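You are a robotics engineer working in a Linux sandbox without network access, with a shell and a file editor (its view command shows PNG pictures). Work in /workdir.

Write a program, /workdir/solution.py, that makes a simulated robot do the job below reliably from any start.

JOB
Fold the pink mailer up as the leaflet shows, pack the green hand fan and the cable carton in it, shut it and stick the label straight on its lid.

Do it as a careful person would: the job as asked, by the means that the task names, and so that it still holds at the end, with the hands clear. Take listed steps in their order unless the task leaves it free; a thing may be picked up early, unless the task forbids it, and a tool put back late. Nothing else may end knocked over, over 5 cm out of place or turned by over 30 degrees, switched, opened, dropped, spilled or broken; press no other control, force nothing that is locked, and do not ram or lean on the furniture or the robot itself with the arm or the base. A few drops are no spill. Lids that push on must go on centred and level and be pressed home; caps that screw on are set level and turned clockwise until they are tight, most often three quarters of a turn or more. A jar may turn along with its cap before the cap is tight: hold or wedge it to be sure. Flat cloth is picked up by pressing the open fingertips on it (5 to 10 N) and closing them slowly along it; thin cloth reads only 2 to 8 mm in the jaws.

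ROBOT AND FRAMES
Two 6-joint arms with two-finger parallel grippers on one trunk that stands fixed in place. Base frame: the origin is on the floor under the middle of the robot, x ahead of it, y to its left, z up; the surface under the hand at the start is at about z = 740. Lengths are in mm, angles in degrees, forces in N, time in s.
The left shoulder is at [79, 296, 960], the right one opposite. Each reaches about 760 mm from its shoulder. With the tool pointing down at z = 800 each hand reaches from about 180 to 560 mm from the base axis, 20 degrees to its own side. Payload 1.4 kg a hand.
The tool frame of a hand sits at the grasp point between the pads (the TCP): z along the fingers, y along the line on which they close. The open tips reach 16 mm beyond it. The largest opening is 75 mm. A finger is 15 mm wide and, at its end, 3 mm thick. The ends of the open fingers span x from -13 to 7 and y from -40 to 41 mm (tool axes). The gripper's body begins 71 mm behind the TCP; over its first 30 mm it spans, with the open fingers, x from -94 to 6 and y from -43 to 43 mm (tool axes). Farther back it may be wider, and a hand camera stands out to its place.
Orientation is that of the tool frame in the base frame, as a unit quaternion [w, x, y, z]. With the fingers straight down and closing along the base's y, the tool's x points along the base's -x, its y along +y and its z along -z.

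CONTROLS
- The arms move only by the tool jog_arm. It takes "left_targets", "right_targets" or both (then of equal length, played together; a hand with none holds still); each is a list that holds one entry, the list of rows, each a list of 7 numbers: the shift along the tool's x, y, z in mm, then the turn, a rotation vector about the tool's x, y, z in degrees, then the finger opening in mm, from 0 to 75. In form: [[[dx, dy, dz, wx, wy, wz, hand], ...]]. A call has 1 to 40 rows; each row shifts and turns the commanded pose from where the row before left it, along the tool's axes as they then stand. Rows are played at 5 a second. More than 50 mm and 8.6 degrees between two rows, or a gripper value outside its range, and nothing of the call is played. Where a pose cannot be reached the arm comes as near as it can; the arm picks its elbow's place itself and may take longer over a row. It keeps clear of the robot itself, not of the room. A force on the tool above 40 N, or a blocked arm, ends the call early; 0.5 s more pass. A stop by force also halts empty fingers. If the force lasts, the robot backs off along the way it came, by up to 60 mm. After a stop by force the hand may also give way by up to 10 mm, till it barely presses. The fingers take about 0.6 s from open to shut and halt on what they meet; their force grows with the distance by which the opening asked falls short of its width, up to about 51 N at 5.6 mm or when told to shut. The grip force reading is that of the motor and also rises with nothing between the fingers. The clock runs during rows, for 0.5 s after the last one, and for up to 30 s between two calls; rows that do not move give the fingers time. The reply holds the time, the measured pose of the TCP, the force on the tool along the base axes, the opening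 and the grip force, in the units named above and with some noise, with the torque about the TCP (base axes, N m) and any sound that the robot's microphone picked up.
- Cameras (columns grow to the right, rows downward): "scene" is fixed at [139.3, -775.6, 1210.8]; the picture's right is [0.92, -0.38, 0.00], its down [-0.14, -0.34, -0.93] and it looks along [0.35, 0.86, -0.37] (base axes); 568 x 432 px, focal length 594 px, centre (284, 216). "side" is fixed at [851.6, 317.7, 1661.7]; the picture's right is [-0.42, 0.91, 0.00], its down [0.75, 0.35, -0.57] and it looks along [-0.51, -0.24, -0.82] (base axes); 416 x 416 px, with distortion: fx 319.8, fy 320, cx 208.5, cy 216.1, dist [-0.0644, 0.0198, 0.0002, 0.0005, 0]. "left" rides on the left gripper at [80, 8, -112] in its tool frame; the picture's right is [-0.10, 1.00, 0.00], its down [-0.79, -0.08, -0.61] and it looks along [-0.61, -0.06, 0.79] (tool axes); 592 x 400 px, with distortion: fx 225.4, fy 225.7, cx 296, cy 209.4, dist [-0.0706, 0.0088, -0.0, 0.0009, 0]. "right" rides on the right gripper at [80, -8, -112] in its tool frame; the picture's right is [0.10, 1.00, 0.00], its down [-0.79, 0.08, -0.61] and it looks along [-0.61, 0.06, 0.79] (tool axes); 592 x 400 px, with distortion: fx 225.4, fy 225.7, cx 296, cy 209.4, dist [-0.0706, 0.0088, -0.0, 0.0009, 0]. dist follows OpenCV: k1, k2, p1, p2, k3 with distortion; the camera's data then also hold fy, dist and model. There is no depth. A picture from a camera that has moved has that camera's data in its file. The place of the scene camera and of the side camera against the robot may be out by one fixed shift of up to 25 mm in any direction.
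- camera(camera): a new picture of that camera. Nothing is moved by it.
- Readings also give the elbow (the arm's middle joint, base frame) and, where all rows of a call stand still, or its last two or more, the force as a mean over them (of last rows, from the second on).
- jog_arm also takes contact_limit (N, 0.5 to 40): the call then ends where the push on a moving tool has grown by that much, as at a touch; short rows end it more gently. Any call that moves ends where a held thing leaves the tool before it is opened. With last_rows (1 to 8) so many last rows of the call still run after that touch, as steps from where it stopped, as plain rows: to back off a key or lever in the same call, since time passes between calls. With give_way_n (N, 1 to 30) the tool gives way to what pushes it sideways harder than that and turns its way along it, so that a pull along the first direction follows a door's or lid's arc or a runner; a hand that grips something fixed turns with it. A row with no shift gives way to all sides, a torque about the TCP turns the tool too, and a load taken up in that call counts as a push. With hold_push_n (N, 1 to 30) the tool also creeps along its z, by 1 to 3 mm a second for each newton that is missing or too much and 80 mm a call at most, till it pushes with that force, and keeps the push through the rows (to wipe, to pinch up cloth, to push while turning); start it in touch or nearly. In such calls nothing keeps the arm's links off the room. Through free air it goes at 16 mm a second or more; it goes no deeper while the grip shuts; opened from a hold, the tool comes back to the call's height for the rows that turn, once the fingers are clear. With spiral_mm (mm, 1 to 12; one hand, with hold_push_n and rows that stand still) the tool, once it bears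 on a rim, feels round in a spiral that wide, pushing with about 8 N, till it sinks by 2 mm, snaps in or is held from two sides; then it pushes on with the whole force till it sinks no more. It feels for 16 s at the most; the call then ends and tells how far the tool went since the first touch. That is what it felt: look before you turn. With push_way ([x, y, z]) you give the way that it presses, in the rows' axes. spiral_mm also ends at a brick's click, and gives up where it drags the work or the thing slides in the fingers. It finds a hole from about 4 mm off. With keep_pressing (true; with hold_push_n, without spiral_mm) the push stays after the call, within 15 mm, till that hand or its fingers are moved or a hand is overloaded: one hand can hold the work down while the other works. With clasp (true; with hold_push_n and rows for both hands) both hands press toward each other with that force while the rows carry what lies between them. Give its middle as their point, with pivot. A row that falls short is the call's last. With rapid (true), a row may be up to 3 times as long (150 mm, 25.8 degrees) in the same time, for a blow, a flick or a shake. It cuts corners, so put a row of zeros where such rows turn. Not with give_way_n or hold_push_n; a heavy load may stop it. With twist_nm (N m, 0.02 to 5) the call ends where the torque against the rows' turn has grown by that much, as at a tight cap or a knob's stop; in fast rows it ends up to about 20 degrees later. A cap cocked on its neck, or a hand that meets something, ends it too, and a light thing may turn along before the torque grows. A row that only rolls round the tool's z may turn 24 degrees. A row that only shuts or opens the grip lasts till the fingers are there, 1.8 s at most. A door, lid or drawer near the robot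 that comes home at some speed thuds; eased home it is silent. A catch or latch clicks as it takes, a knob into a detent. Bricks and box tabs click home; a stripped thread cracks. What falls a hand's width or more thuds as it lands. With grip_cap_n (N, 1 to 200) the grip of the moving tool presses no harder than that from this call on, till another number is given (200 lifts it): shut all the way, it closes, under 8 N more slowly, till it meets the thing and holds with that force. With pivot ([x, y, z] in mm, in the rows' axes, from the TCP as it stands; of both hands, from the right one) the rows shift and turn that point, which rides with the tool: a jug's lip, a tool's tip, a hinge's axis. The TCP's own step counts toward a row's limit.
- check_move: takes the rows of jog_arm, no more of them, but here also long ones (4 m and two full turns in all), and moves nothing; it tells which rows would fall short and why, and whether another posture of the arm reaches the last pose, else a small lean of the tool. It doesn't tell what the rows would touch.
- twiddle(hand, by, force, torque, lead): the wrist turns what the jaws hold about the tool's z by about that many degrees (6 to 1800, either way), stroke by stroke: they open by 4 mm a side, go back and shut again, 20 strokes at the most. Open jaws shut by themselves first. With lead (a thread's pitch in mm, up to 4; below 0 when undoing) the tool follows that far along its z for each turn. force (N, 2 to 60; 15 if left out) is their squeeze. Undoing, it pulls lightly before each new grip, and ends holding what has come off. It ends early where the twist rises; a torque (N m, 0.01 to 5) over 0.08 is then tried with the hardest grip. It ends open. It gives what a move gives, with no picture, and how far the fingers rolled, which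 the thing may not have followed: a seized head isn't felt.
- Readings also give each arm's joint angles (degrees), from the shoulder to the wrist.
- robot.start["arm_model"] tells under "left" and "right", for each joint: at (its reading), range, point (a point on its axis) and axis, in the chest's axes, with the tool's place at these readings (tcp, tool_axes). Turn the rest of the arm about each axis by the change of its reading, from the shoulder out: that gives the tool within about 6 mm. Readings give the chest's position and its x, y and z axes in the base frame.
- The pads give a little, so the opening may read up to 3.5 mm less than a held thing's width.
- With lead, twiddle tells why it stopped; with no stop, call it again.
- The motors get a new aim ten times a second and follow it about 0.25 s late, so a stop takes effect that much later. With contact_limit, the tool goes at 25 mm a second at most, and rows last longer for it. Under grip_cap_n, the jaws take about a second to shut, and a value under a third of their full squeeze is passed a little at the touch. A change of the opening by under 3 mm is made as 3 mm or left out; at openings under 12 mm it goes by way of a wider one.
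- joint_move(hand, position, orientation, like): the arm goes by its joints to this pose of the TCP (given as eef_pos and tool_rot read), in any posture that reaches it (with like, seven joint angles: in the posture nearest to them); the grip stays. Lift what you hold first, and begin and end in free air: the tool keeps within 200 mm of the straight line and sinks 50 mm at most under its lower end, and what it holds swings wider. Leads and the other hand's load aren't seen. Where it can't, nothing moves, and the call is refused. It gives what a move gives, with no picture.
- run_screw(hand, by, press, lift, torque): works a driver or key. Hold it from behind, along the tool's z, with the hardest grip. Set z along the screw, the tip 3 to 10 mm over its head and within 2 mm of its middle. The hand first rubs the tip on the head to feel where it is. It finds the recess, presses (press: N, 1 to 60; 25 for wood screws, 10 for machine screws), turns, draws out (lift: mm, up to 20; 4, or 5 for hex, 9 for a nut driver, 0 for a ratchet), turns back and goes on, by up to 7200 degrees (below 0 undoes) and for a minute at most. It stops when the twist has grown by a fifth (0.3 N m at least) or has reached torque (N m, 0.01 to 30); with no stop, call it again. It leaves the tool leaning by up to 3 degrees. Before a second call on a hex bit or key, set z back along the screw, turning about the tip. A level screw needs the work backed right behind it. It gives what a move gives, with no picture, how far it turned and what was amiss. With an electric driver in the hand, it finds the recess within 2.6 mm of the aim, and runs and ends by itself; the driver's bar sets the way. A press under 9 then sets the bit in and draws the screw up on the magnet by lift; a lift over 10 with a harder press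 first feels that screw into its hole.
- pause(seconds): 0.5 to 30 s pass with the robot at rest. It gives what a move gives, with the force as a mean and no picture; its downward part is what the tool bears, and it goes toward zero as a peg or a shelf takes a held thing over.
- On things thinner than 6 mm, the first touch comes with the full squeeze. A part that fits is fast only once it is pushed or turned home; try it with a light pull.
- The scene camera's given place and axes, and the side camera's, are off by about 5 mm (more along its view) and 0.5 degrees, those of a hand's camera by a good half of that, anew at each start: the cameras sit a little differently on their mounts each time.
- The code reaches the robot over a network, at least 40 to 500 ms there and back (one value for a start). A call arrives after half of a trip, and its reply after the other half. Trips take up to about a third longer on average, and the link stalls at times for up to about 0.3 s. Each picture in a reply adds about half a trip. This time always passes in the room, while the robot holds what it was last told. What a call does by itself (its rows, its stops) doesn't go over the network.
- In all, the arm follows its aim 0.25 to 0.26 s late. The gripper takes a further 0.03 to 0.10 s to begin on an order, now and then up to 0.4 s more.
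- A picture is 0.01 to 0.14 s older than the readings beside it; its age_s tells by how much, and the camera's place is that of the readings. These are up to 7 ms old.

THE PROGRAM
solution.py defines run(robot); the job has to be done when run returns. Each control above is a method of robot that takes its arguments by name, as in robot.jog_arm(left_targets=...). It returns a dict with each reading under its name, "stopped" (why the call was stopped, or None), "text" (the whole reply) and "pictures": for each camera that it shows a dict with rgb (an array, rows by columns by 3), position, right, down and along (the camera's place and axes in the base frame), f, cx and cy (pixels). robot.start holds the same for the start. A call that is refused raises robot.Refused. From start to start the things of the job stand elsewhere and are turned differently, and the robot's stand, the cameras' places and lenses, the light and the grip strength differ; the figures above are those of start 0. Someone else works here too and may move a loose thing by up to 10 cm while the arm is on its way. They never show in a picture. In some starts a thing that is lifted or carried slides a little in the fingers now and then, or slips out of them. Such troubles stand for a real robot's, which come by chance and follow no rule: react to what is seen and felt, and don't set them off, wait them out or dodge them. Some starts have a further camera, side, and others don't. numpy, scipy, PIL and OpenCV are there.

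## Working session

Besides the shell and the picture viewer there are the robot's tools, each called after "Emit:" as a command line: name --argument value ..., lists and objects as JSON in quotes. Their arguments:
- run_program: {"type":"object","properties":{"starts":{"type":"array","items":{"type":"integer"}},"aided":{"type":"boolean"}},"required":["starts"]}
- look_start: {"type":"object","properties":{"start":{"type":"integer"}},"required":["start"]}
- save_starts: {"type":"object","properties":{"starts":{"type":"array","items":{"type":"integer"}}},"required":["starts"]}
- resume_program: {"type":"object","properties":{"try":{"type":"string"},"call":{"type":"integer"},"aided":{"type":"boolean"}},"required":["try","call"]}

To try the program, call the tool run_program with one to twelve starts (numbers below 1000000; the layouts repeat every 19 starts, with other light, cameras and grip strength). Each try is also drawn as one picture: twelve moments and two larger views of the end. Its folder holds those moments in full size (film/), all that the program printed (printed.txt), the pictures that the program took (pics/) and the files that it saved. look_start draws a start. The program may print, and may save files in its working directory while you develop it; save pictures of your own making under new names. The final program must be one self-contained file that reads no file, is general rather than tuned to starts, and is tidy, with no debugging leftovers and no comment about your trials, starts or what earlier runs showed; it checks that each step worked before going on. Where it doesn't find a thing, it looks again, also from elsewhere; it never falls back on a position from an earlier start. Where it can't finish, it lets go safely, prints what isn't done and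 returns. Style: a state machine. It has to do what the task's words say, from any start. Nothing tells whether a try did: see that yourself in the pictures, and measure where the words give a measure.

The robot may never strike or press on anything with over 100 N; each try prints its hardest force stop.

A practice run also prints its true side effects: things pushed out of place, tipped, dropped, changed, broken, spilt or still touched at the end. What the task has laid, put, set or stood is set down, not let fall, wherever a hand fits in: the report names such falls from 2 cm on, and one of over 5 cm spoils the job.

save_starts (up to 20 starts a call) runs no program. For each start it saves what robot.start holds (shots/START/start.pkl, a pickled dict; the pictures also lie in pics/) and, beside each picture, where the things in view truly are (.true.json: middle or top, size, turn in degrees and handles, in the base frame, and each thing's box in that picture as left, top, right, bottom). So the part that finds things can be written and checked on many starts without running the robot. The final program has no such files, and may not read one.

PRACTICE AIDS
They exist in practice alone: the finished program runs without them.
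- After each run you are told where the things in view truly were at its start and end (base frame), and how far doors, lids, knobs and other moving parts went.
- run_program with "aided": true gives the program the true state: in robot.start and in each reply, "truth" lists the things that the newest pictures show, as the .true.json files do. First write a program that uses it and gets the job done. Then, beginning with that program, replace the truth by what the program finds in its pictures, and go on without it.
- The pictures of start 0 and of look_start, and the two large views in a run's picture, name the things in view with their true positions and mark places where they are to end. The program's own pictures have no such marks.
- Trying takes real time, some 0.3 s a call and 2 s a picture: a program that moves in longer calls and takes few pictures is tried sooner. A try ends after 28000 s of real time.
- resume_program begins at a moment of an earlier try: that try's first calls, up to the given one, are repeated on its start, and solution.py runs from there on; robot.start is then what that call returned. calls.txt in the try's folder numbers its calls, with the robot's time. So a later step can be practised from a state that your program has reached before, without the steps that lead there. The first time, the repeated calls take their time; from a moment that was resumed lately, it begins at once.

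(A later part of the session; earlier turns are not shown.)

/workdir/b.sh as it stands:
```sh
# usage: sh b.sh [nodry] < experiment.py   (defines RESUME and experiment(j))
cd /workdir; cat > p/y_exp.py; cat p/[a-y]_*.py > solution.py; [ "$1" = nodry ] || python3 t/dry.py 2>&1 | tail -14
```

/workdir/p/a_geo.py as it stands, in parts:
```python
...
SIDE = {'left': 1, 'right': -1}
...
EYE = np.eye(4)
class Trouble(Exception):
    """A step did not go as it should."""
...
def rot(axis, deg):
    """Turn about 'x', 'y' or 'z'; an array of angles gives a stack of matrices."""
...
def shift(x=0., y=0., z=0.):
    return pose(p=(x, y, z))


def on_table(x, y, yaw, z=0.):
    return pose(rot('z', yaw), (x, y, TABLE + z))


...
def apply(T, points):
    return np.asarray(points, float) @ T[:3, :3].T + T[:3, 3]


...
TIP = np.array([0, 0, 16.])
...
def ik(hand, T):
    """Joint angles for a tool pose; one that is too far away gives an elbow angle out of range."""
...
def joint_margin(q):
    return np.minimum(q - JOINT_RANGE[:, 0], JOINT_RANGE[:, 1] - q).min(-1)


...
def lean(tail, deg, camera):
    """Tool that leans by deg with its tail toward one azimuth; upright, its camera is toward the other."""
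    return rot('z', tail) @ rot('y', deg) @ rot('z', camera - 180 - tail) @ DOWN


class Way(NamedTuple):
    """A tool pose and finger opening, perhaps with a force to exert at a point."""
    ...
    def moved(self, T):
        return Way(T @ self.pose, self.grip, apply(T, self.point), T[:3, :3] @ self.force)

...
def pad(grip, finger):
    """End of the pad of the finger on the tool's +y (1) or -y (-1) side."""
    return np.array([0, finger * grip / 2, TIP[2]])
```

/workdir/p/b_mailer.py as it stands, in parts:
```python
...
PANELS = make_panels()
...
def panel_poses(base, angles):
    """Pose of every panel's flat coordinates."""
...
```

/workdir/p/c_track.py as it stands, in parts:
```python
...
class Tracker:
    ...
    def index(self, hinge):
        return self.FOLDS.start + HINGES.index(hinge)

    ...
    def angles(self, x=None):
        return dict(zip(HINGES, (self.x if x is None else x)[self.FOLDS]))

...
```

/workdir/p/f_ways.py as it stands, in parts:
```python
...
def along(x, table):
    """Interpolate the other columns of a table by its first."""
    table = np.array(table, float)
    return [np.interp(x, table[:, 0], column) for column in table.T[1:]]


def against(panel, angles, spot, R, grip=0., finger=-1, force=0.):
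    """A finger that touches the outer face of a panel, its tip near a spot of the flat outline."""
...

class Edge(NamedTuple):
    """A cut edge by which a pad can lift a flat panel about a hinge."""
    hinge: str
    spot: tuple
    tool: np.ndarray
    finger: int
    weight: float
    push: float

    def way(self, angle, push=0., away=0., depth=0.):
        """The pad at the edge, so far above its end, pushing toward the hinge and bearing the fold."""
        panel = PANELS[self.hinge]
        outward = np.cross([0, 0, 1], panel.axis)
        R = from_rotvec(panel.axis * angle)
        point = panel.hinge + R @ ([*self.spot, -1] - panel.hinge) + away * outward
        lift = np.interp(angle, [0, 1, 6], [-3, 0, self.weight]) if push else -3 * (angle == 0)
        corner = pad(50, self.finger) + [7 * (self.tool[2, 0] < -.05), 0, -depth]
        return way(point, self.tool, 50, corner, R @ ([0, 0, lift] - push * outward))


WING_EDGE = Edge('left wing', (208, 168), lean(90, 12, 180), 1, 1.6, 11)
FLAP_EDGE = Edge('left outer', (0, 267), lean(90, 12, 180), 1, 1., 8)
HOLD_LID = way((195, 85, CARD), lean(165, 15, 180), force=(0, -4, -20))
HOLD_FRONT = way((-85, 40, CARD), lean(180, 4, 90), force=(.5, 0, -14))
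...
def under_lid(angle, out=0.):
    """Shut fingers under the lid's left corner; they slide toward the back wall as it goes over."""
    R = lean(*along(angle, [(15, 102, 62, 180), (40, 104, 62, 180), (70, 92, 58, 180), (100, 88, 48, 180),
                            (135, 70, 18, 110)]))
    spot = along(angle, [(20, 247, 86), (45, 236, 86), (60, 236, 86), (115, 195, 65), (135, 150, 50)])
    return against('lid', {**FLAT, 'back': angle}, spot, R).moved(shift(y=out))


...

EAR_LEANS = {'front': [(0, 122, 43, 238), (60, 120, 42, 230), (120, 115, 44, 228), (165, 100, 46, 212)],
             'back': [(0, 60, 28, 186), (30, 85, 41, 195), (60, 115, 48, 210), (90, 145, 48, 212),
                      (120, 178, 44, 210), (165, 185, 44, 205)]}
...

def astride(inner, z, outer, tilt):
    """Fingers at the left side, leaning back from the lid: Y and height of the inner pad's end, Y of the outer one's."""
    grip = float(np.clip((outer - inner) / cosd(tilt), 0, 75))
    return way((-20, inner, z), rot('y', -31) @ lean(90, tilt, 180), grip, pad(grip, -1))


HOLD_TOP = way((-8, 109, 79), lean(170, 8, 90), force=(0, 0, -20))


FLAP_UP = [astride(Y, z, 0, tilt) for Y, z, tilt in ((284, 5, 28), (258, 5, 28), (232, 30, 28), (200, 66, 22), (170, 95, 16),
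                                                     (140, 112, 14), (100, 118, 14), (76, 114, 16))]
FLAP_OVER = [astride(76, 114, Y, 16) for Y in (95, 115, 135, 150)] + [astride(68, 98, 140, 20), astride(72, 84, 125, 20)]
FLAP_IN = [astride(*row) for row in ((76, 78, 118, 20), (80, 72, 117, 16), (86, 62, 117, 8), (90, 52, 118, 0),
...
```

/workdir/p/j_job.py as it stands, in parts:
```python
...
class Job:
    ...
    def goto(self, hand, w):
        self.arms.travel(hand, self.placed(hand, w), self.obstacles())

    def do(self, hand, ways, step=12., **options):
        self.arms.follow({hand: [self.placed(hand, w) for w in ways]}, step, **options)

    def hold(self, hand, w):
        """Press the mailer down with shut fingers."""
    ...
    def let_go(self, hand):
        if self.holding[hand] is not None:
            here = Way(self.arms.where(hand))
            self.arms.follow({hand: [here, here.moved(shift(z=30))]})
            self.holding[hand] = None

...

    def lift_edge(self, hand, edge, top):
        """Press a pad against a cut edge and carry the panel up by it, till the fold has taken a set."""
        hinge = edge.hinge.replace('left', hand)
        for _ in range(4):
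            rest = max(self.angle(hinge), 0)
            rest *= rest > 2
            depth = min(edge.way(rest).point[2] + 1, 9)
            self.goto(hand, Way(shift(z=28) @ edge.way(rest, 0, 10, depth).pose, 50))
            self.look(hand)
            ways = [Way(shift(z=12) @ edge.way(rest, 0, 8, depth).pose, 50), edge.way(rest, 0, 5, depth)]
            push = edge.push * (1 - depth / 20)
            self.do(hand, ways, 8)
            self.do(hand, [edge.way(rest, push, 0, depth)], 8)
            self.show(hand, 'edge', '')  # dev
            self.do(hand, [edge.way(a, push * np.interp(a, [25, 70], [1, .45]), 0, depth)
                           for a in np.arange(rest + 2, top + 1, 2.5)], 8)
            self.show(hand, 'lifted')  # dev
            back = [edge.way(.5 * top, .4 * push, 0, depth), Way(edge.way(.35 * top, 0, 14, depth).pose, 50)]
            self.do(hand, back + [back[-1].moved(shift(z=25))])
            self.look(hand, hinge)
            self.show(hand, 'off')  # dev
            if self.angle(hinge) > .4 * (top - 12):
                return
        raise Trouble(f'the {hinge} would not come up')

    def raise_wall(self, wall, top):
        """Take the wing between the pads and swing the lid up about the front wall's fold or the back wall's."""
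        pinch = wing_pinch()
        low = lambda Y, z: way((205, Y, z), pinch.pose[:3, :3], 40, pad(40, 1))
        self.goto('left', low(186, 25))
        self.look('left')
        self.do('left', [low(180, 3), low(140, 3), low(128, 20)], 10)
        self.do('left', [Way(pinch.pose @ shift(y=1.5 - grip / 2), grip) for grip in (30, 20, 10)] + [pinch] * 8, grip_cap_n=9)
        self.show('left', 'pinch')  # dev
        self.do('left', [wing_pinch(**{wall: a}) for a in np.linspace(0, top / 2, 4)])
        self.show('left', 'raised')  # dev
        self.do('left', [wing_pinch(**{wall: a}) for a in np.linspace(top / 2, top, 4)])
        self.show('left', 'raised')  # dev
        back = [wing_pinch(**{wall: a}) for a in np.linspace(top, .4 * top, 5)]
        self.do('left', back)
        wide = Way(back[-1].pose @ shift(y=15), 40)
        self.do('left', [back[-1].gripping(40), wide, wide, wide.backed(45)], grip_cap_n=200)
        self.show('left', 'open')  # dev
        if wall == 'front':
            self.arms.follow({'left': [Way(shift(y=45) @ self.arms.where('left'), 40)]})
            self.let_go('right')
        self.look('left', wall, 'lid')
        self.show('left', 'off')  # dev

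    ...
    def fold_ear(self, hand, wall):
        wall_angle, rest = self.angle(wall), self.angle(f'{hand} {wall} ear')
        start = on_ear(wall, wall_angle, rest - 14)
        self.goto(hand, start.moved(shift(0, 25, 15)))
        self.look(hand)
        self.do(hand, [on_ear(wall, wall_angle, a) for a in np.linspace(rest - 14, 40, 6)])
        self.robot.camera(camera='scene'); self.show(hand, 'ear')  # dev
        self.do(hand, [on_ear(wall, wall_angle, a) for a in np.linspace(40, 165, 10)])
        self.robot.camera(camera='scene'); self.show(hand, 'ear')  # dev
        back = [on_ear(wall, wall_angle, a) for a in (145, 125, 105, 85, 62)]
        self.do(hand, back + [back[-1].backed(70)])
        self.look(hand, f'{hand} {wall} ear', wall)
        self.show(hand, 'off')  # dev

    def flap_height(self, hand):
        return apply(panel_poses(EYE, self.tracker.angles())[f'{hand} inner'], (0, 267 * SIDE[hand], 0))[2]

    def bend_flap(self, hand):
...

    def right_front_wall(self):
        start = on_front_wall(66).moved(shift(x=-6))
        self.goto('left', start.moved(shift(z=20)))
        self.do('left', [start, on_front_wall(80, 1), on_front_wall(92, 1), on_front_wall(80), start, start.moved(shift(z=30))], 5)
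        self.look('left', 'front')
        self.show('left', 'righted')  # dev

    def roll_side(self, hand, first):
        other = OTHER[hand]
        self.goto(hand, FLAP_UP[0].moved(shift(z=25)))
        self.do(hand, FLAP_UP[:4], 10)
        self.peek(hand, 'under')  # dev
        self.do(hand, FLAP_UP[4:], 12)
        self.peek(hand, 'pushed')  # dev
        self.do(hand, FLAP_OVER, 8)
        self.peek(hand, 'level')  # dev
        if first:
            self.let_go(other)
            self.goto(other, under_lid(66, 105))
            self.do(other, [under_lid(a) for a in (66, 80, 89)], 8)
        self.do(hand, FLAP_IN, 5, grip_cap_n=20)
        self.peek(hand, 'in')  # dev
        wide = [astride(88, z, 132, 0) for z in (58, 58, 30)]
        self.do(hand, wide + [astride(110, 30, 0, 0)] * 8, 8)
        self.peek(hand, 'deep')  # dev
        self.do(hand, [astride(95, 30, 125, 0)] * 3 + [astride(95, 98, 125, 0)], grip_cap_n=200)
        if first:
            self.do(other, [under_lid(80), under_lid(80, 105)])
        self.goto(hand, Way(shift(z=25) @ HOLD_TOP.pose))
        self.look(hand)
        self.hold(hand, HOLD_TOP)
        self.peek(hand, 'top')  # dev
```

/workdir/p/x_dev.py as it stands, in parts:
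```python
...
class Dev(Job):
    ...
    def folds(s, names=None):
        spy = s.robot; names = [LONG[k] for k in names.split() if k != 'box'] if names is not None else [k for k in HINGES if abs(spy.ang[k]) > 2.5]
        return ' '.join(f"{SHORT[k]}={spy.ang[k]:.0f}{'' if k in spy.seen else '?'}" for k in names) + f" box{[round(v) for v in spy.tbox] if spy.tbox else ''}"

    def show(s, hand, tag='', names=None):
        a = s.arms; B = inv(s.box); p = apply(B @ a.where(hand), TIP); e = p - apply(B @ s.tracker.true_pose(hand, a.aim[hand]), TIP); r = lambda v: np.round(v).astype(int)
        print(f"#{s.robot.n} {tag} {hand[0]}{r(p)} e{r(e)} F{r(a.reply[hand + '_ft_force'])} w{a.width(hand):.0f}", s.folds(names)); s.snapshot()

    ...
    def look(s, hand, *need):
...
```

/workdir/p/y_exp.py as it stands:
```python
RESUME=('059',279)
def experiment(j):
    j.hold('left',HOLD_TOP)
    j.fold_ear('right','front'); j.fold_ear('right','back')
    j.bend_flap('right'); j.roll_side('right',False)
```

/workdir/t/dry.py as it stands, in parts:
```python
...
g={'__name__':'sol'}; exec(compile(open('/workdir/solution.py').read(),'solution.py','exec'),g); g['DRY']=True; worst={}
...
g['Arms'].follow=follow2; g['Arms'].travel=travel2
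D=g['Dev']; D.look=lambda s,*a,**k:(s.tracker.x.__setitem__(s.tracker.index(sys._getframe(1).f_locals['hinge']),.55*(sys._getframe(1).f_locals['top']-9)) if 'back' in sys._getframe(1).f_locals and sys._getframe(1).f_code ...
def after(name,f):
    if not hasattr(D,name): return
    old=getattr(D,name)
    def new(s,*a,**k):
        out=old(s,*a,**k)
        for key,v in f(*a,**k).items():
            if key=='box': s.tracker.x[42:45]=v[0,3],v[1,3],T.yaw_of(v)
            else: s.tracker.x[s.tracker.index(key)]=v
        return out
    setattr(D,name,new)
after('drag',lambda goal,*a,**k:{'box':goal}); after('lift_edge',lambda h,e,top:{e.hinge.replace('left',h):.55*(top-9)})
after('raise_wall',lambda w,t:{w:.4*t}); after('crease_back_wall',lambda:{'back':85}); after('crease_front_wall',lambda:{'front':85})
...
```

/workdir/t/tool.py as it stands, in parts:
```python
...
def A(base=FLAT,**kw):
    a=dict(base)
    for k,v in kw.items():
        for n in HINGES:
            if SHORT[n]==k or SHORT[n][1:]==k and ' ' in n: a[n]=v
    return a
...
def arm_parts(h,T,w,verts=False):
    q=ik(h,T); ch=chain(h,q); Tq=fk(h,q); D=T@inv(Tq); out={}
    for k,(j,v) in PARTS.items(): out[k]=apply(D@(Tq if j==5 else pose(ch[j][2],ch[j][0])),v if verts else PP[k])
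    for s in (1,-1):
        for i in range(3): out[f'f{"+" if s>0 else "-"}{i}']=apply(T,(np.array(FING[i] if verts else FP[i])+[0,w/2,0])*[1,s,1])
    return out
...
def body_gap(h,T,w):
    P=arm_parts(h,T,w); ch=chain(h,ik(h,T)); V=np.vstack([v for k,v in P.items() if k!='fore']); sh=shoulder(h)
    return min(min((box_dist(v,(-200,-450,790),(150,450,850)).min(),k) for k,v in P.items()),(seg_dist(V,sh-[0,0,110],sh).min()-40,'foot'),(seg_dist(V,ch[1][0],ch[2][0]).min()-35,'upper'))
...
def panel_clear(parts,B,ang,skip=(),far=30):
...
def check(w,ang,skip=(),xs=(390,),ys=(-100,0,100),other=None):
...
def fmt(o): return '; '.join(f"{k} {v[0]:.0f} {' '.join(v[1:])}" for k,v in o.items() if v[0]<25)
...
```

```bash
cd /workdir; sed -n 80,125p p/d_plan.py; sed -i 's/start = on_ear(wall, wall_angle, rest - 14)/start = on_ear(wall, wall_angle, rest - 12)/; s/np.linspace(rest - 14, 40, 6)/np.linspace(rest - 12, 40, 6)/' p/j_job.py
sh b.sh <<'E'
RESUME=('059',279)
def experiment(j):
    print(j.folds(), j.tracker.x[42:45])
    j.goto('right', way((0,200,110), lean(90,20,180)))
    j.hold('left',HOLD_TOP)
    j.fold_ear('right','front'); j.fold_ear('right','back')
    j.bend_flap('right'); j.roll_side('right',False)
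E
```

```text
        needed = np.minimum(margin, (end_gaps - 2 + .2 * away[..., None]).min(1))
        return (gaps(Q) > needed).all(1)

    def passable(a, b):
        steps = int(max(norm(marks(a) - marks(b))[0] / 9, np.abs(a - b).max() / 3)) + 2
        return free(np.linspace(a, b, steps)).all()

    if passable(start, goal):
        return [start, goal]
    random = np.random.default_rng(0)
    nodes = []
    for end in ends:
        T = fk(hand, end)
        nodes += [ik(hand, shift(z=up) @ T @ shift(z=-back)) for up in (0, 40, 90, 160) for back in (0, 40, 90)][1:]
    for spread in (30, 60, 100):
        for _ in range(110):
            T = fk(hand, start + np.clip(random.uniform(-.3, 1.3), 0, 1) * (goal - start))
            step = random.normal((-.2, .4 * SIDE[hand], .8), .8) * spread
            nodes.append(ik(hand, shift(*step) @ T @ pose(from_rotvec(random.normal(0, spread / 8, 3)))))
    nodes = np.array(nodes)
    nodes = nodes[joint_margin(nodes) > 3]
    nodes = np.vstack([ends, nodes[free(nodes)]])
    M = marks(nodes)
    cost = 30 + norm(M[:, None] - M)
    cost += cost ** 2 / 600
    known = set()
    for _ in range(1500):
        before = dijkstra(cost, indices=1, return_predecessors=True)[1]
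        if before[0] < 0:
            break
        route = [0]
        while route[-1] != 1:
            route.append(before[route[-1]])
        for i, j in zip(route, route[1:]):
            if (i, j) not in known and not passable(nodes[i], nodes[j]):
                cost[i, j] = cost[j, i] = np.inf
                break
            known.add((i, j))
        else:
            path = [0]
            while path[-1] != 1:
                later = route[route.index(path[-1]) + 1:]
                path.append(next(j for j in later[::-1] if j == later[0] or passable(nodes[path[-1]], nodes[j])))
            return list(nodes[path])
    raise Trouble(f'no free way for the {hand} arm')

front=88? back=89? Lfe=90? Lbe=90? Lwin=20? Lout=90? Ltop=88? Linn=92? Rfe=-7? Rbe=-16? box[378, 2, 741, -3, 0] [370.5   5.6  -2.2]
dry done, t=82
'hold' hand 2 yawm yawm
'fold_ear' lim 4 r [  8.  28. 171. -55.  60.  73.]; plate 7 cam r
```

```bash
cd /workdir; cat > t/o9.py <<'E'
from tool import *
for ear in (-20,-10,10,40,80,120,165):
  for L in ([along(ear,EAR_LEANS['front'])]+([(122,43,228),(115,43,228),(110,43,222),(122,35,228),(110,35,222)] if ear<20 else [])):
    ang=A(front=86,back=88,Lfe=ear); w=against('left front ear',ang,(-79,157),lean(*L))
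    r=[]
    for x,y,yaw in ((370,0,0),(370,0,3),(360,-100,3),(360,100,3)):
        B=on_table(x,y,yaw); T=B@w.pose; r.append('%.0f/%.0f'%(joint_margin(ik('left',T)),body_gap('left',T,0)[0]))
    print(ear,np.round(L),r,panel_clear(arm_parts('left',T,0),B,ang,('Lfe',)))
E
cd t; python3 o9.py
```

```text
-20 [122.  43. 238.] ['9/20', '5/14', '10/9', '14/9'] (np.float64(25.15654590954653), 'f-0', 'Lout')
-20 [122  43 228] ['9/4', '6/-1', '11/-2', '14/-2'] (np.float64(27.294892330387825), 'f-0', 'Lout')
-20 [115  43 228] ['14/15', '10/8', '13/6', '19/6'] (np.float64(23.197329402353994), 'f+2', 'Linn')
-20 [110  43 222] ['17/13', '13/6', '15/4', '22/4'] (np.float64(18.385002475725283), 'rail', 'Linn')
-20 [122  35 228] ['13/16', '10/10', '16/8', '14/8'] (np.float64(27.421262868978847), 'f-0', 'Lout')
-20 [110  35 222] ['19/23', '16/16', '20/13', '21/13'] (np.float64(29.673797699657456), 'f-0', 'Lout')
-10 [122.  43. 238.] ['12/28', '8/22', '11/14', '16/14'] (np.float64(17.927793309355348), 'f-0', 'Lout')
-10 [122  43 228] ['12/12', '8/6', '12/-1', '16/-1'] (np.float64(19.515600871079773), 'f+0', 'Lout')
-10 [115  43 228] ['17/23', '12/16', '14/9', '22/9'] (np.float64(19.334737194166895), 'f-0', 'Lout')
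-10 [110  43 222] ['20/23', '16/16', '17/9', '26/9'] (np.float64(18.238711198686754), 'rail', 'Linn')
-10 [122  35 228] ['16/25', '12/18', '17/11', '17/11'] (np.float64(19.741474825633112), 'f-0', 'Lout')
-10 [110  35 222] ['22/32', '18/25', '21/17', '24/17'] (np.float64(21.185727152971097), 'f-0', 'Lout')
10 [122.  43. 237.] ['17/42', '12/36', '15/28', '21/28'] (np.float64(11.850529003571296), 'f+0', 'Lout')
10 [122  43 228] ['17/27', '13/21', '15/14', '21/14'] (np.float64(12.463267813526272), 'f+0', 'Lout')
10 [115  43 228] ['22/39', '17/32', '18/25', '26/25'] (np.float64(11.894838281866328), 'f+0', 'Lout')
10 [110  43 222] ['26/39', '21/32', '21/25', '30/25'] (np.float64(11.913443908991667), 'f+0', 'Lout')
10 [122  35 228] ['21/41', '17/34', '21/27', '21/27'] (np.float64(12.997673596606774), 'f+0', 'Lout')
10 [110  35 222] ['28/50', '24/43', '25/35', '29/35'] (np.float64(12.529600798227307), 'f+0', 'Lout')
40 [121.  42. 233.] ['24/61', '20/54', '22/46', '26/46'] (np.float64(13.951266694777814), 'f+0', 'Lout')
80 [118.  43. 229.] ['30/77', '26/70', '29/61', '29/61'] (np.float64(15.260540322881297), 'f+0', 'Lout')
120 [115.  44. 228.] ['32/79', '28/73', '26/64', '28/64'] (np.float64(14.98422152539581), 'f+0', 'base')
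165 [100.  46. 212.] ['38/65', '35/58', '38/49', '34/49'] (np.float64(2.315326661449311), 'f+1', 'front')
```

```bash
cd /workdir; python3 - <<'E'
import re
s=open('p/f_ways.py').read()
s=s.replace("'front': [(0, 122, 43, 238), (60,","'front': [(-20, 108, 34, 226), (60,")
s=s.replace("HOLD_TOP = way(","ASIDE = way((0, 200, 120), lean(90, 20, 180))\nHOLD_TOP = way(")
open('p/f_ways.py','w').write(s)
s=open('p/j_job.py').read()
s=s.replace("""            self.do(other, [under_lid(80), under_lid(80, 105)])
""","""            self.do(other, [under_lid(80), under_lid(80, 105)])
        self.let_go(other)
        self.goto(other, ASIDE)
""")
open('p/j_job.py','w').write(s)
E
sh b.sh <<'E'
RESUME=('059',279)
def experiment(j):
    j.goto('right', ASIDE)
    j.hold('left',HOLD_TOP)
    j.fold_ear('right','front'); j.fold_ear('right','back')
    j.bend_flap('right'); j.roll_side('right',False)
E
```

```text
dry done, t=88
'fold_ear' plate 18 cam r
```

Emit:
resume_program --try "runs/059_start2" --call 279 --aided true

```text
start 2: the program ran to its end; ended at 575 s after 53 calls; force stops 0; side effects: mb left roll is still touched; picture: runs/060_start2/film.png
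truly, at the start (base frame, mm): pink mailer middle [318.0, -10.0, 741.0], turned -92.0 degrees; green hand fan middle [248.0, 391.0, 761.0], turned -166.0 degrees; pink mailer inside top [322.0, -10.0, 743.0], turned -92.0 degrees; cable carton middle [532.0, 304.0, 749.0], turned -173.0 degrees; label middle [503.0, -377.0, 815.0], turned -97.0 degrees; pink mailer left inner wall middle [325.0, 222.0, 741.0], turned to 0.0 degrees (shut 90.0, open 0.0); pink mailer left wall top middle [324.0, 182.0, 741.0], turned to 0.0 degrees (shut 90.0, open 0.0); pink mailer left outer wall middle [322.0, 141.0, 741.0], turned to 0.0 degrees (shut 90.0, open 0.0); pink mailer left back ear middle [420.0, 125.0, 741.0], turned to 0.0 degrees (shut 90.0, open 0.0); pink mailer right front ear middle [216.0, -144.0, 741.0], turned to -0.0 degrees (shut 90.0, open 0.0); pink mailer right outer wall middle [313.0, -160.0, 741.0], turned to -0.0 degrees (shut 90.0, open 0.0); pink mailer left front ear middle [224.0, 131.0, 741.0], turned to -0.0 degrees (shut 90.0, open 0.0); pink mailer front wall middle [219.0, -7.0, 741.0], turned to 0.0 degrees (shut 90.0, open 0.0); pink mailer right wall top middle [312.0, -201.0, 741.0], turned to 0.0 degrees (shut 90.0, open 0.0); pink mailer right back ear middle [412.0, -150.0, 741.0], turned to 0.0 degrees (shut 90.0, open 0.0); pink mailer right inner wall middle [311.0, -242.0, 741.0], turned to 0.0 degrees (shut 90.0, open 0.0)
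truly, at the end (base frame, mm): pink mailer middle [378.0, 12.0, 742.0], turned -92.0 degrees; green hand fan middle [248.0, 391.0, 761.0], turned -166.0 degrees; cable carton middle [532.0, 304.0, 749.0], turned -173.0 degrees; label middle [503.0, -377.0, 815.0], turned -97.0 degrees; pink mailer left wall top middle [382.0, 123.0, 816.0], turned to 91.1 degrees (shut 90.0, open 0.0); pink mailer left inner wall middle [381.0, 119.0, 779.0], turned to 88.8 degrees (shut 90.0, open 0.0); pink mailer left outer wall middle [382.0, 126.0, 779.0], turned to 89.6 degrees (shut 90.0, open 0.0); pink mailer left front ear middle [347.0, 124.0, 778.0], turned to 89.5 degrees (shut 90.0, open 0.0); pink mailer right inner wall middle [371.0, -220.0, 742.0], turned to 0.4 degrees (shut 90.0, open 0.0); pink mailer left back ear middle [416.0, 121.0, 778.0], turned to 89.5 degrees (shut 90.0, open 0.0); pink mailer left lid wing middle [435.0, 139.0, 876.0], turned to 20.5 degrees (shut 90.0, open 0.0); pink mailer right wall top middle [372.0, -179.0, 742.0], turned to 0.2 degrees (shut 90.0, open 0.0); pink mailer right outer wall middle [373.0, -139.0, 742.0], turned to -0.3 degrees (shut 90.0, open 0.0); pink mailer front wall middle [315.0, 14.0, 779.0], turned to 88.3 degrees (shut 90.0, open 0.0); pink mailer lid middle [441.0, 11.0, 877.0], turned to 0.9 degrees (shut 90.0, open 0.0); pink mailer back wall middle [440.0, 10.0, 779.0], turned to 89.1 degrees (shut 90.0, open 0.0)
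truly, parts that move: pink mailer left inner wall turns from 90 (shut) to 0 (open) degrees: 0 at the start, 0 to 103.6 on the way, 88.8 at the end; pink mailer left wall top turns from 90 (shut) to 0 (open) degrees: 0 at the start, 0 to 91.1 on the way, 91.1 at the end; pink mailer left outer wall turns from 90 (shut) to 0 (open) degrees: 0 at the start, 0 to 90.1 on the way, 89.6 at the end; pink mailer left back ear turns from 90 (shut) to 0 (open) degrees: 0 at the start, 0 to 89.7 on the way, 89.5 at the end; pink mailer right front ear turns from 90 (shut) to 0 (open) degrees: -0 at the start, -7.1 to 156 on the way, 82.2 at the end; pink mailer right outer wall turns from 90 (shut) to 0 (open) degrees: -0 at the start, -0.7 to 7 on the way, -0.3 at the end; pink mailer left front ear turns from 90 (shut) to 0 (open) degrees: -0 at the start, -0 to 89.7 on the way, 89.5 at the end; pink mailer front wall turns from 90 (shut) to 0 (open) degrees: 0 at the start, 0 to 88.3 on the way, 88.3 at the end
 18] e[-11  -1  -3] F[-1 -2  2] w0 front=88? back=89? Lfe=90 Lbe=90 Lwin=20 Lout=90 Ltop=89 Linn=91 Rfe=27 Rbe=-16 box[378, 2, 742, -2, 0]
#288 ear r[-38 -68  21] e[ 4 -1  0] F[ 0 -1  2] w0 front=88 back=89 Lfe=90 Lbe=90 Lwin=20 Lout=90 Ltop=89 Linn=90 Rfe=156 Rbe=-16 box[378, 2, 742, -2, 0]
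#290 off r[ -47 -178   73] e[-1  0  0] F[ 2  1 -2] w0 front=88 back=89? Lfe=90 Lbe=90 Lwin=20 Lout=90 Ltop=89 Linn=90 Rfe=82 Rbe=-16? box[378, 2, 742, -2, 0]
#294 ear r[  45 -151   16] e[ 7  0 -3] F[ 3 -1 -1] w0 front=88? back=89? Lfe=90 Lbe=90 Lwin=20 Lout=90 Ltop=89 Linn=90 Rfe=82 Rbe=31 box[377, 2, 742, -3, 0]
#296 ear r[ 37 -73  16] e[-5 -7 -3] F[-3 -4  0] w0 front=88 back=89 Lfe=90 Lbe=90 Lwin=20 Lout=90 Ltop=89 Linn=90 Rfe=127 Rbe=156 box[377, 2, 742, -3, 0]
#300 off r[   0 -183   64] e[-1  2 -2] F[ 1  0 -2] w0 front=88? back=89? Lfe=90 Lbe=90 Lwin=20 Lout=90 Ltop=89 Linn=90 Rfe=82 Rbe=83 box[377, 2, 742, -3, 0]
#306 lifted r[  -2 -223   54] e[ -2 -24  -9] F[ 1 -5  0] w50 front=88 back=89? Lfe=90 Lbe=90 Lwin=20 Lout=90 Ltop=90 Linn=90 Rfe=82 Rbe=83 Rout=7 Rtop=13 Rinn=12 box[377, 6, 741, -3, 0]
#308 off -0 r[  -3 -253   52] e[-3  2 -3] F[0 0 0] w50 front=88 back=89 Lfe=90 Lbe=90 Lwin=20 Lout=90 Ltop=90 Linn=89 Rfe=82? Rbe=83? box[377, 6, 742, -3, 0]
#314 lifted r[  -2 -225   53] e[ -3 -25 -10] F[ 0 -6 -1] w50 front=88 back=89? Lfe=90 Lbe=90 Lwin=20 Lout=90 Ltop=90 Linn=89 Rfe=82 Rbe=83 Rout=5 Rtop=14 Rinn=13 box[377, 10, 741, -2, 0]
#316 off 0 r[  -4 -253   52] e[-4  2 -4] F[0 0 0] w50 front=88 back=89 Lfe=90 Lbe=90 Lwin=20 Lout=90 Ltop=90 Linn=89 Rfe=82? Rbe=83? box[377, 10, 742, -2, 0]
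#322 lifted r[  -1 -225   54] e[ -2 -26  -9] F[ 0 -6  0] w50 front=88 back=89? Lfe=90 Lbe=90 Lwin=20 Lout=90 Ltop=91 Linn=89 Rfe=82 Rbe=83 Rout=4 Rtop=15 Rinn=14 box[378, 12, 741, -2, 0]
#324 off 1 r[  -5 -250   51] e[-4  2 -4] F[ 0  1 -1] w50 front=88 back=89 Lfe=90 Lbe=90 Lwin=20 Lout=90 Ltop=91 Linn=89 Rfe=82? Rbe=83? box[378, 12, 742, -2, 0]
#330 lifted r[   1 -226   53] e[  0 -26 -10] F[ 0 -4  1] w50 front=88 back=89? Lfe=90 Lbe=90 Lwin=20 Lout=90 Ltop=91 Linn=89 Rfe=82 Rbe=83 Rout=4 Rtop=15 Rinn=15 box[378, 12, 741, -2, 0]
#332 off -0 r[  -3 -250   50] e[-2  2 -5] F[ 0  0 -1] w50 front=88 back=89 Lfe=90 Lbe=90 Lwin=20 Lout=90 Ltop=91 Linn=89 Rfe=82? Rbe=83? box[378, 12, 742, -2, 0]
TROUBLE 332 the right side would not come up ['experiment', 'bend_flap']
== end @332 t=575 front=88 back=89 Lfe=90 Lbe=90 Lwin=20 Lout=90 Ltop=91 Linn=89 Rfe=82? Rbe=83? box[378, 12, 742, -2, 0]
```

```bash
cd /workdir; for r in 053 055 056 057 058 059; do echo $r; grep -h "lifted\|off\|under\|pushed" runs/${r}_*/printed.txt | cut -c1-190 | sed 's/front=.*Lwin=[0-9?]*//' | head -12; done
```

```text
053
055
#156 lifted l[-13 219  71] e[ 6 16 -3] F[-2  3  0] w50  Lout=6 Ltop=22 Linn=16 Rfe=-7 Rbe=-16 box[374, 16, 741, -1, 0]
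#162 off l[-19 209 161] e[ 0 -1 -4] F[ 0  0 -1] w49  Ltop=6 Rfe=-7 Rbe=-16 box[374, 16, 741, -1, 0]
#168 lifted l[-12 210  72] e[ 6  7 -2] F[0 2 0] w50  Lout=12 Ltop=25 Linn=13 Rfe=-7 Rbe=-16 box[375, 15, 742, -1, 0]
#172 off l[-22 209 162] e[ 0 -1 -3] F[ 0  0 -2] w49  Lout=39 Ltop=12 Linn=4 Rfe=-7 Rbe=-16 box[375, 15, 741, -1, 0]
#176 pushed l[-16 103 121] e[2 3 1] F[-2  2 -2] w0  Lout=88 Ltop=16 Linn=6 Rfe=-7 Rbe=-16 box[374, 15, 742, -1, 0]
056
#143 lifted l[-16 206  71] e[ 2  3 -3] F[-2  0  0] w50  Rfe=-7 Rbe=-16 box[375, 15, 741, -1, 0]
#149 off l[-18 210 164] e[ 1  0 -1] F[ 0  0 -1] w50  Rfe=-7 Rbe=-16 box[375, 15, 741, -1, 0]
#155 lifted l[-13 218  73] e[ 6 15 -1] F[0 4 0] w51  Lout=8 Ltop=20 Linn=16 Rfe=-7 Rbe=-16 box[375, 15, 741, -1, 0]
#161 off l[-18 209 162] e[ 2 -1 -3] F[-1  0 -2] w50  Ltop=24 Linn=3 Rfe=-7 Rbe=-16 box[375, 15, 741, -1, 0]
#167 lifted l[-20 204  71] e[-1  2 -3] F[ 4  0 -1] w50  Lout=8 Ltop=36 Linn=8 Rfe=-7 Rbe=-16 box[375, 15, 745, -1, 2]
#171 off l[-19 210 162] e[ 0 -1 -2] F[ 0  0 -2] w50  Lout=26 Ltop=30 Linn=6 Rfe=-7 Rbe=-16 box[375, 15, 741, -1, 0]
#177 pushed l[-15  80 115] e[3 4 1] F[-2  2  0] w0  Lout=83 Ltop=49 Linn=11 box[375, 15, 741, -1, 0]
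057
058
059
#279 off l[ -8 108 100] e[ 0 -1 -4] F[-2  2 -1] w0  Lout=90 Ltop=88 Linn=92 box[378, 2, 741, -3, 0]
```

```bash
cd /workdir; python3 - <<'E'
s=open('p/f_ways.py').read()
a=s.index('class Edge('); b=s.index('HOLD_LID =')
s=s[:a]+'''class Edge(NamedTuple):
    """A panel's cut edge, by which a pad can lift it about a hinge."""
    panel: str
    hinge: str
    spot: tuple
    push: float
    top: float

    def way(self, rise, push=0., away=0., depth=0.):
        """The pad at the edge, so far along its arc, pushing toward the hinge and bearing the fold."""
        fold = PANELS[self.hinge]
        arm = [*self.spot, -1] - fold.hinge
        R = rot('x', np.degrees(rise / arm[1]))
        lift = np.interp(rise, [0, 2.7, 14], [-3, 0, 1.6 * (push > 0)])
        return way(fold.hinge + R @ arm + [0, away, 0], lean(90, 12, 180), 50, pad(50, 1) - [0, 0, depth], R @ [0, -push, lift])


WING_EDGE = Edge('wing', 'left wing', (208, 168), 11, 63)
FLAP_EDGE = Edge('inner', 'left top', (0, 267), 8, 80)
'''+s[b:]
open('p/f_ways.py','w').write(s)
s=open('p/j_job.py').read()
a=s.index('    def lift_edge('); b=s.index('    def raise_wall(')
s=s[:a]+'''    def edge_height(self, hand, edge):
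        T = panel_poses(EYE, self.tracker.angles())[f'{hand} {edge.panel}']
        return apply(T, (edge.spot[0], edge.spot[1] * SIDE[hand], 0))[2]

    def lift_edge(self, hand, edge, enough):
        """Press a pad against a cut edge and carry the panel up by it, till the fold has taken a set."""
        for _ in range(4):
            rest = self.edge_height(hand, edge)
            rest *= rest > 4
            depth = min(rest, 9)
            self.goto(hand, Way(shift(z=28) @ edge.way(rest, 0, 10, depth).pose, 50))
            self.look(hand)
            push = edge.push * (1 - depth / 20)
            self.do(hand, [Way(shift(z=12) @ edge.way(rest, 0, 8, depth).pose, 50), edge.way(rest, 0, 5, depth),
                           edge.way(rest, push, 0, depth)], 8)
            for rise in (3, 9):
                self.do(hand, [edge.way(rest + rise, push, 0, depth)], 3)
            self.do(hand, [edge.way(rise, push * np.interp(rise, [35, 80], [1, .45]), 0, depth)
                           for rise in np.arange(rest + 11, edge.top + 1, 4)], 8)
            self.show(hand, 'lifted')  # dev
            back = [edge.way(.5 * edge.top, .4 * push, 0, depth), Way(edge.way(.35 * edge.top, 0, 14, depth).pose, 50)]
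            self.do(hand, back + [back[-1].moved(shift(z=30))])
            self.look(hand, f'{hand} {edge.panel}')
            self.show(hand, f'off {self.edge_height(hand, edge):.0f}')  # dev
            if self.edge_height(hand, edge) > enough:
                return
        raise Trouble(f'the {hand} {edge.panel} would not come up')

'''+s[b:]
a=s.index('    def flap_height('); b=s.index('    def right_front_wall(')
s=s[:a]+s[b:]
open('p/j_job.py','w').write(s)
s=open('t/dry.py').read()
a=s.index("D=g['Dev']; D.look"); b=s.index("def after(")
s=s[:a]+"D=g['Dev']; D.look=lambda s,*a,**k:None; D.show=lambda s,*a,**k:None; D.snapshot=lambda s,*a:None\nD.edge_height=lambda s,h,e:30*('back' in sys._getframe(1).f_locals)\n"+s[b:]
s=s.replace("after('lift_edge',lambda h,e,top:{e.hinge.replace('left',h):.55*(top-9)})","after('lift_edge',lambda h,e,top:{e.hinge.replace('left',h):22})")
open('t/dry.py','w').write(s)
E
sh b.sh <<'E'
RESUME=('060',300)
def experiment(j):
    j.lift_edge('right',FLAP_EDGE,12); j.roll_side('right',False)
E
```

```text
dry done, t=55
```

Emit:
resume_program --try "runs/060_start2" --call 300 --aided true

```text
start 2: the program ran to its end; ended at 582 s after 39 calls; force stops 0; side effects: mb right inner is still touched; picture: runs/061_start2/film.png
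truly, at the start (base frame, mm): pink mailer middle [318.0, -10.0, 741.0], turned -92.0 degrees; green hand fan middle [248.0, 391.0, 761.0], turned -166.0 degrees; pink mailer inside top [322.0, -10.0, 743.0], turned -92.0 degrees; cable carton middle [532.0, 304.0, 749.0], turned -173.0 degrees; label middle [503.0, -377.0, 815.0], turned -97.0 degrees; pink mailer left inner wall middle [325.0, 222.0, 741.0], turned to 0.0 degrees (shut 90.0, open 0.0); pink mailer left wall top middle [324.0, 182.0, 741.0], turned to 0.0 degrees (shut 90.0, open 0.0); pink mailer left outer wall middle [322.0, 141.0, 741.0], turned to 0.0 degrees (shut 90.0, open 0.0); pink mailer left back ear middle [420.0, 125.0, 741.0], turned to 0.0 degrees (shut 90.0, open 0.0); pink mailer right front ear middle [216.0, -144.0, 741.0], turned to -0.0 degrees (shut 90.0, open 0.0); pink mailer right outer wall middle [313.0, -160.0, 741.0], turned to -0.0 degrees (shut 90.0, open 0.0); pink mailer left front ear middle [224.0, 131.0, 741.0], turned to -0.0 degrees (shut 90.0, open 0.0); pink mailer front wall middle [219.0, -7.0, 741.0], turned to 0.0 degrees (shut 90.0, open 0.0); pink mailer right wall top middle [312.0, -201.0, 741.0], turned to 0.0 degrees (shut 90.0, open 0.0); pink mailer right back ear middle [412.0, -150.0, 741.0], turned to 0.0 degrees (shut 90.0, open 0.0); pink mailer right inner wall middle [311.0, -242.0, 741.0], turned to 0.0 degrees (shut 90.0, open 0.0)
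truly, at the end (base frame, mm): pink mailer middle [389.0, 21.0, 741.0], turned -88.0 degrees; green hand fan middle [248.0, 391.0, 761.0], turned -166.0 degrees; pink mailer inside top [393.0, 21.0, 743.0], turned -88.0 degrees; cable carton middle [532.0, 304.0, 749.0], turned -173.0 degrees; label middle [503.0, -377.0, 815.0], turned -97.0 degrees; pink mailer right inner wall middle [394.0, -110.0, 808.0], turned to 23.6 degrees (shut 90.0, open 0.0); pink mailer right front ear middle [358.0, -92.0, 778.0], turned to 85.1 degrees (shut 90.0, open 0.0); pink mailer right wall top middle [395.0, -147.0, 793.0], turned to 94.7 degrees (shut 90.0, open 0.0); pink mailer right back ear middle [428.0, -90.0, 778.0], turned to 84.7 degrees (shut 90.0, open 0.0); pink mailer right outer wall middle [394.0, -121.0, 766.0], turned to 40.4 degrees (shut 90.0, open 0.0); pink mailer left lid wing middle [437.0, 151.0, 876.0], turned to 20.5 degrees (shut 90.0, open 0.0); pink mailer right lid wing middle [457.0, -107.0, 876.0], turned to 0.1 degrees (shut 90.0, open 0.0); pink mailer left wall top middle [384.0, 131.0, 816.0], turned to 91.5 degrees (shut 90.0, open 0.0); pink mailer left outer wall middle [384.0, 135.0, 779.0], turned to 89.6 degrees (shut 90.0, open 0.0); pink mailer left inner wall middle [385.0, 127.0, 779.0], turned to 88.0 degrees (shut 90.0, open 0.0); pink mailer left back ear middle [419.0, 132.0, 778.0], turned to 89.5 degrees (shut 90.0, open 0.0)
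truly, parts that move: pink mailer left inner wall turns from 90 (shut) to 0 (open) degrees: 0 at the start, 0 to 91.5 on the way, 88 at the end; pink mailer left wall top turns from 90 (shut) to 0 (open) degrees: 0 at the start, 0 to 91.5 on the way, 91.5 at the end; pink mailer left outer wall turns from 90 (shut) to 0 (open) degrees: 0 at the start, 0 to 90.2 on the way, 89.6 at the end; pink mailer left back ear turns from 90 (shut) to 0 (open) degrees: 0 at the start, 0 to 89.8 on the way, 89.5 at the end; pink mailer right front ear turns from 90 (shut) to 0 (open) degrees: -0 at the start, -7.1 to 156 on the way, 85.1 at the end; pink mailer right outer wall turns from 90 (shut) to 0 (open) degrees: -0 at the start, -0.4 to 66.8 on the way, 40.4 at the end; pink mailer left front ear turns from 90 (shut) to 0 (open) degrees: -0 at the start, -0 to 89.8 on the way, 89.5 at the end; pink mailer front wall turns from 90 (shut) to 0 (open) degrees: 0 at the start, 0 to 88.3 on the way, 88.3 at the end
#306 lifted r[  -3 -209   67] e[ -3 -15  -5] F[ 0 -4  1] w50 front=88? back=89? Lfe=90 Lbe=90 Lwin=20 Lout=90 Ltop=90 Linn=90 Rfe=82 Rbe=83 Rout=4 Rtop=31 Rinn=15 box[377, 6, 741, -3, 0]
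#308 off 16 r[  -5 -253   59] e[-5  3 -3] F[ 1  0 -2] w50 front=88 back=89? Lfe=90 Lbe=90 Lwin=20 Lout=90 Ltop=90 Linn=90 Rfe=82? Rbe=83? Rtop=12 box[377, 6, 742, -3, 0]
#313 under r[ -14 -204   67] e[ 6 -4  1] F[-1 -1  0] w0 front=88 back=89? Rfe=82 Rbe=83 Rwin=0? Rout=3 Rtop=55 Rinn=15 box[379, 13, 741, -1, 0]
#317 pushed r[-22 -80 113] e[-2 -4 -1] F[ 0 -2  2] w0 front=88 back=89? Rfe=87 Rbe=88 Rwin=0 Rout=67 Rtop=67 Rinn=12 box[379, 13, 741, -1, 0]
#321 level r[-14 -98  83] e[1 0 7] F[-2 -3  5] w56 front=88 back=89? Rfe=87 Rbe=87 Rwin=0 Rout=62 Rtop=97 Rinn=10 box[379, 13, 741, -1, 0]
#325 in r[ -7 -92  78] e[13 19 31] F[-8 -3 20] w12 front=88 back=89? Rfe=92 Rbe=92 Rwin=0 Rout=66 Rtop=82 Rinn=28 box[379, 13, 741, -1, 0]
#329 deep r[ 14 -87  77] e[34 23 47] F[-6 -3 20] w0 front=88 back=89? Rfe=96 Rbe=96 Rwin=0 Rout=66 Rtop=80 Rinn=30 box[384, 15, 741, 1, 0]
#336 hold r[ -12 -107   76] e[44 21 40] F[ 1  0 16] w0  box[389, 21, 741, 2, 0]
#339 top r[ -12 -107   76] e[44 21 40] F[ 1  0 16] w0 front=88? back=89? Rfe=85 Rbe=85 Rwin=0 Rout=40 Rtop=95 Rinn=24 box[389, 21, 741, 2, 0]
== end @339 t=581 front=88? back=89? Lfe=90? Lbe=90 Lwin=20 Lout=90 Ltop=92 Linn=88 Rfe=85 Rbe=85 Rout=40 Rtop=95 Rinn=24 box[389, 21, 741, 2, 0]
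```

```bash
cd /workdir; cat > t/o9.py <<'E'
from tool import *
def under(o,t,i,Y,tilt,back):
    return against('left inner',A(Lout=o,Ltop=t,Linn=i),(-20,Y),rot('y',-back)@lean(90,tilt,180))
for row in [(0,10,0,290,42,0),(0,10,0,290,42,15),(0,10,0,290,42,31),(0,12,0,252,45,0),(0,12,0,252,45,15),(15,15,3,250,48,10),(35,16,4,247,48,20),(55,16,4,245,42,31),(75,16,4,243,28,31),(88,20,5,242,18,31),(88,45,10,244,16,31)]:
    w=under(*row); ang=A(front=86,back=78,fe=82,be=82,Lout=row[0],Ltop=row[1],Linn=row[2],Lwin=20)
    print(row,apply(w.pose,TIP).round(),fmt(check(w,ang,('Linn','Ltop'),xs=(370,))))
E
cd t; python3 o9.py
```

```text
(0, 10, 0, 290, 42, 0) [-20. 289.  15.] 
(0, 10, 0, 290, 42, 15) [-20. 289.  13.] 
(0, 10, 0, 290, 42, 31) [-20. 290.  12.] table 23 f+1
(0, 12, 0, 252, 45, 0) [-20. 255.  -4.] table 12 f+1
(0, 12, 0, 252, 45, 15) [-20. 255.  -6.] table 8 f+1
(15, 15, 3, 250, 48, 10) [-20. 244.  45.] 
(35, 16, 4, 247, 48, 20) [-20. 214.  89.] 
(55, 16, 4, 245, 42, 31) [-20. 176. 116.] 
(75, 16, 4, 243, 28, 31) [-20. 133. 129.] 
(88, 20, 5, 242, 18, 31) [-20. 100. 128.] 
(88, 45, 10, 244, 16, 31) [-20.  76. 115.] 
```

```bash
cd /workdir; python3 - <<'E'
s=open('p/f_ways.py').read()
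s=s.replace("def astride(inner, z, outer, tilt):","def astride(inner, z, outer, tilt, back=31):").replace("rot('y', -31) @ lean(90, tilt, 180), grip","rot('y', -back) @ lean(90, tilt, 180), grip")
a=s.index('FLAP_UP = '); b=s.index('FLAP_OVER')
s=s[:a]+'''FLAP_UP = [astride(Y, z, 0, *tilts) for Y, z, *tilts in (
    (286, 5, 45, 10), (262, 5, 45, 10), (250, 18, 46, 10), (242, 45, 48, 12), (212, 88, 48, 20), (175, 115, 42),
    (133, 127, 28), (100, 124, 18), (76, 114, 16))]
'''+s[b:]
open('p/f_ways.py','w').write(s)
s=open('p/j_job.py').read()
s=s.replace("FLAP_UP[:4]","FLAP_UP[:5]").replace("FLAP_UP[4:]","FLAP_UP[5:]")
open('p/j_job.py','w').write(s)
E
sh b.sh <<'E'
RESUME=('061',308)
def experiment(j):
    j.roll_side('right',False)
E
```

```text
dry done, t=41
```

Emit:
resume_program --try "runs/061_start2" --call 308 --aided true

```text
start 2: the program ran to its end; ended at 575 s after 26 calls; force stops 0; side effects: mb right inner is still touched; picture: runs/062_start2/film.png
truly, at the start (base frame, mm): pink mailer middle [318.0, -10.0, 741.0], turned -92.0 degrees; green hand fan middle [248.0, 391.0, 761.0], turned -166.0 degrees; pink mailer inside top [322.0, -10.0, 743.0], turned -92.0 degrees; cable carton middle [532.0, 304.0, 749.0], turned -173.0 degrees; label middle [503.0, -377.0, 815.0], turned -97.0 degrees; pink mailer left inner wall middle [325.0, 222.0, 741.0], turned to 0.0 degrees (shut 90.0, open 0.0); pink mailer left wall top middle [324.0, 182.0, 741.0], turned to 0.0 degrees (shut 90.0, open 0.0); pink mailer left outer wall middle [322.0, 141.0, 741.0], turned to 0.0 degrees (shut 90.0, open 0.0); pink mailer left back ear middle [420.0, 125.0, 741.0], turned to 0.0 degrees (shut 90.0, open 0.0); pink mailer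 right front ear middle [216.0, -144.0, 741.0], turned to -0.0 degrees (shut 90.0, open 0.0); pink mailer right outer wall middle [313.0, -160.0, 741.0], turned to -0.0 degrees (shut 90.0, open 0.0); pink mailer left front ear middle [224.0, 131.0, 741.0], turned to -0.0 degrees (shut 90.0, open 0.0); pink mailer front wall middle [219.0, -7.0, 741.0], turned to 0.0 degrees (shut 90.0, open 0.0); pink mailer right wall top middle [312.0, -201.0, 741.0], turned to 0.0 degrees (shut 90.0, open 0.0); pink mailer right back ear middle [412.0, -150.0, 741.0], turned to 0.0 degrees (shut 90.0, open 0.0); pink mailer right inner wall middle [311.0, -242.0, 741.0], turned to 0.0 degrees (shut 90.0, open 0.0)
truly, at the end (base frame, mm): pink mailer middle [381.0, 39.0, 741.0], turned -97.0 degrees; green hand fan middle [248.0, 391.0, 761.0], turned -166.0 degrees; cable carton middle [532.0, 304.0, 749.0], turned -173.0 degrees; label middle [503.0, -377.0, 815.0], turned -97.0 degrees; pink mailer right inner wall middle [368.0, -71.0, 857.0], turned to 6.4 degrees (shut 90.0, open 0.0); pink mailer right wall top middle [367.0, -85.0, 819.0], turned to 24.2 degrees (shut 90.0, open 0.0); pink mailer right lid wing middle [429.0, -98.0, 876.0], turned to 0.1 degrees (shut 90.0, open 0.0); pink mailer left lid wing middle [450.0, 160.0, 876.0], turned to 20.5 degrees (shut 90.0, open 0.0); pink mailer left wall top middle [394.0, 148.0, 816.0], turned to 94.2 degrees (shut 90.0, open 0.0); pink mailer right outer wall middle [367.0, -80.0, 779.0], turned to 80.6 degrees (shut 90.0, open 0.0); pink mailer left outer wall middle [394.0, 151.0, 779.0], turned to 89.6 degrees (shut 90.0, open 0.0); pink mailer left inner wall middle [394.0, 144.0, 779.0], turned to 85.3 degrees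 (shut 90.0, open 0.0); pink mailer lid middle [444.0, 31.0, 876.0], turned to 0.3 degrees (shut 90.0, open 0.0); pink mailer back wall middle [443.0, 31.0, 779.0], turned to 88.9 degrees (shut 90.0, open 0.0); pink mailer front wall middle [319.0, 46.0, 779.0], turned to 88.3 degrees (shut 90.0, open 0.0); pink mailer tuck flap middle [446.0, 31.0, 970.0], turned to -0.0 degrees (shut 90.0, open 0.0)
truly, parts that move: pink mailer left inner wall turns from 90 (shut) to 0 (open) degrees: 0 at the start, 0 to 90.1 on the way, 85.3 at the end; pink mailer left wall top turns from 90 (shut) to 0 (open) degrees: 0 at the start, 0 to 94.9 on the way, 94.2 at the end; pink mailer left outer wall turns from 90 (shut) to 0 (open) degrees: 0 at the start, 0 to 90.3 on the way, 89.6 at the end; pink mailer left back ear turns from 90 (shut) to 0 (open) degrees: 0 at the start, 0 to 89.9 on the way, 89.9 at the end; pink mailer right front ear turns from 90 (shut) to 0 (open) degrees: -0 at the start, -0 to 90.1 on the way, 88.7 at the end; pink mailer right outer wall turns from 90 (shut) to 0 (open) degrees: -0 at the start, -0.4 to 90.3 on the way, 80.6 at the end; pink mailer left front ear turns from 90 (shut) to 0 (open) degrees: -0 at the start, -0 to -0 on the way, -0 at the end; pink mailer front wall turns from 90 (shut) to 0 (open) degrees: 0 at the start, 0 to 88.3 on the way, 88.3 at the end
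#313 under r[ -20 -214   84] e[ 0 -2 -4] F[ 1 -2  0] w0 front=88 back=89 Rfe=82 Rbe=83 Rwin=0? Rout=18 Rtop=27 Rinn=10 box[377, 7, 746, -3, 3]
#317 pushed r[-20 -91 112] e[  0 -15  -2] F[-1 -2  2] w0 front=88 back=89 Rfe=90 Rbe=90 Rwin=0 Rout=90 Rtop=11 Rinn=-0 box[377, 12, 772, -2, 16]
#321 level r[ -13 -127   70] e[  2 -29  -6] F[ 0 -7  3] w56 front=88 back=89 Rfe=90 Rbe=90? Rwin=0 Rout=90 Rtop=11 Rinn=-0 box[378, 14, 755, -2, 7]
#325 in r[ -22 -121   49] e[ -2 -10   2] F[ 0 -1  4] w11 front=88 back=89 Rfe=90 Rbe=90? Rwin=0 Rout=90 Rtop=22 Rinn=6 box[375, 16, 741, -3, 0]
#329 deep r[ -19 -120   34] e[  1 -10   4] F[-1 -5  6] w0 front=88 back=89 Rfe=90 Rbe=90? Rwin=0 Rout=90 Rtop=32 Rinn=10 box[375, 16, 741, -3, 0]
TROUBLE 334 no free way for the right arm ['experiment', 'roll_side', 'hold', 'goto', 'travel', 'find_path']
== end @334 t=574 front=88 back=89 Lfe=90? Lbe=90? Lwin=20 Lout=90 Ltop=94 Linn=85? Rfe=89? Rbe=90? Rout=81 Rtop=24 Rinn=6 box[381, 39, 741, -7, 0]
```

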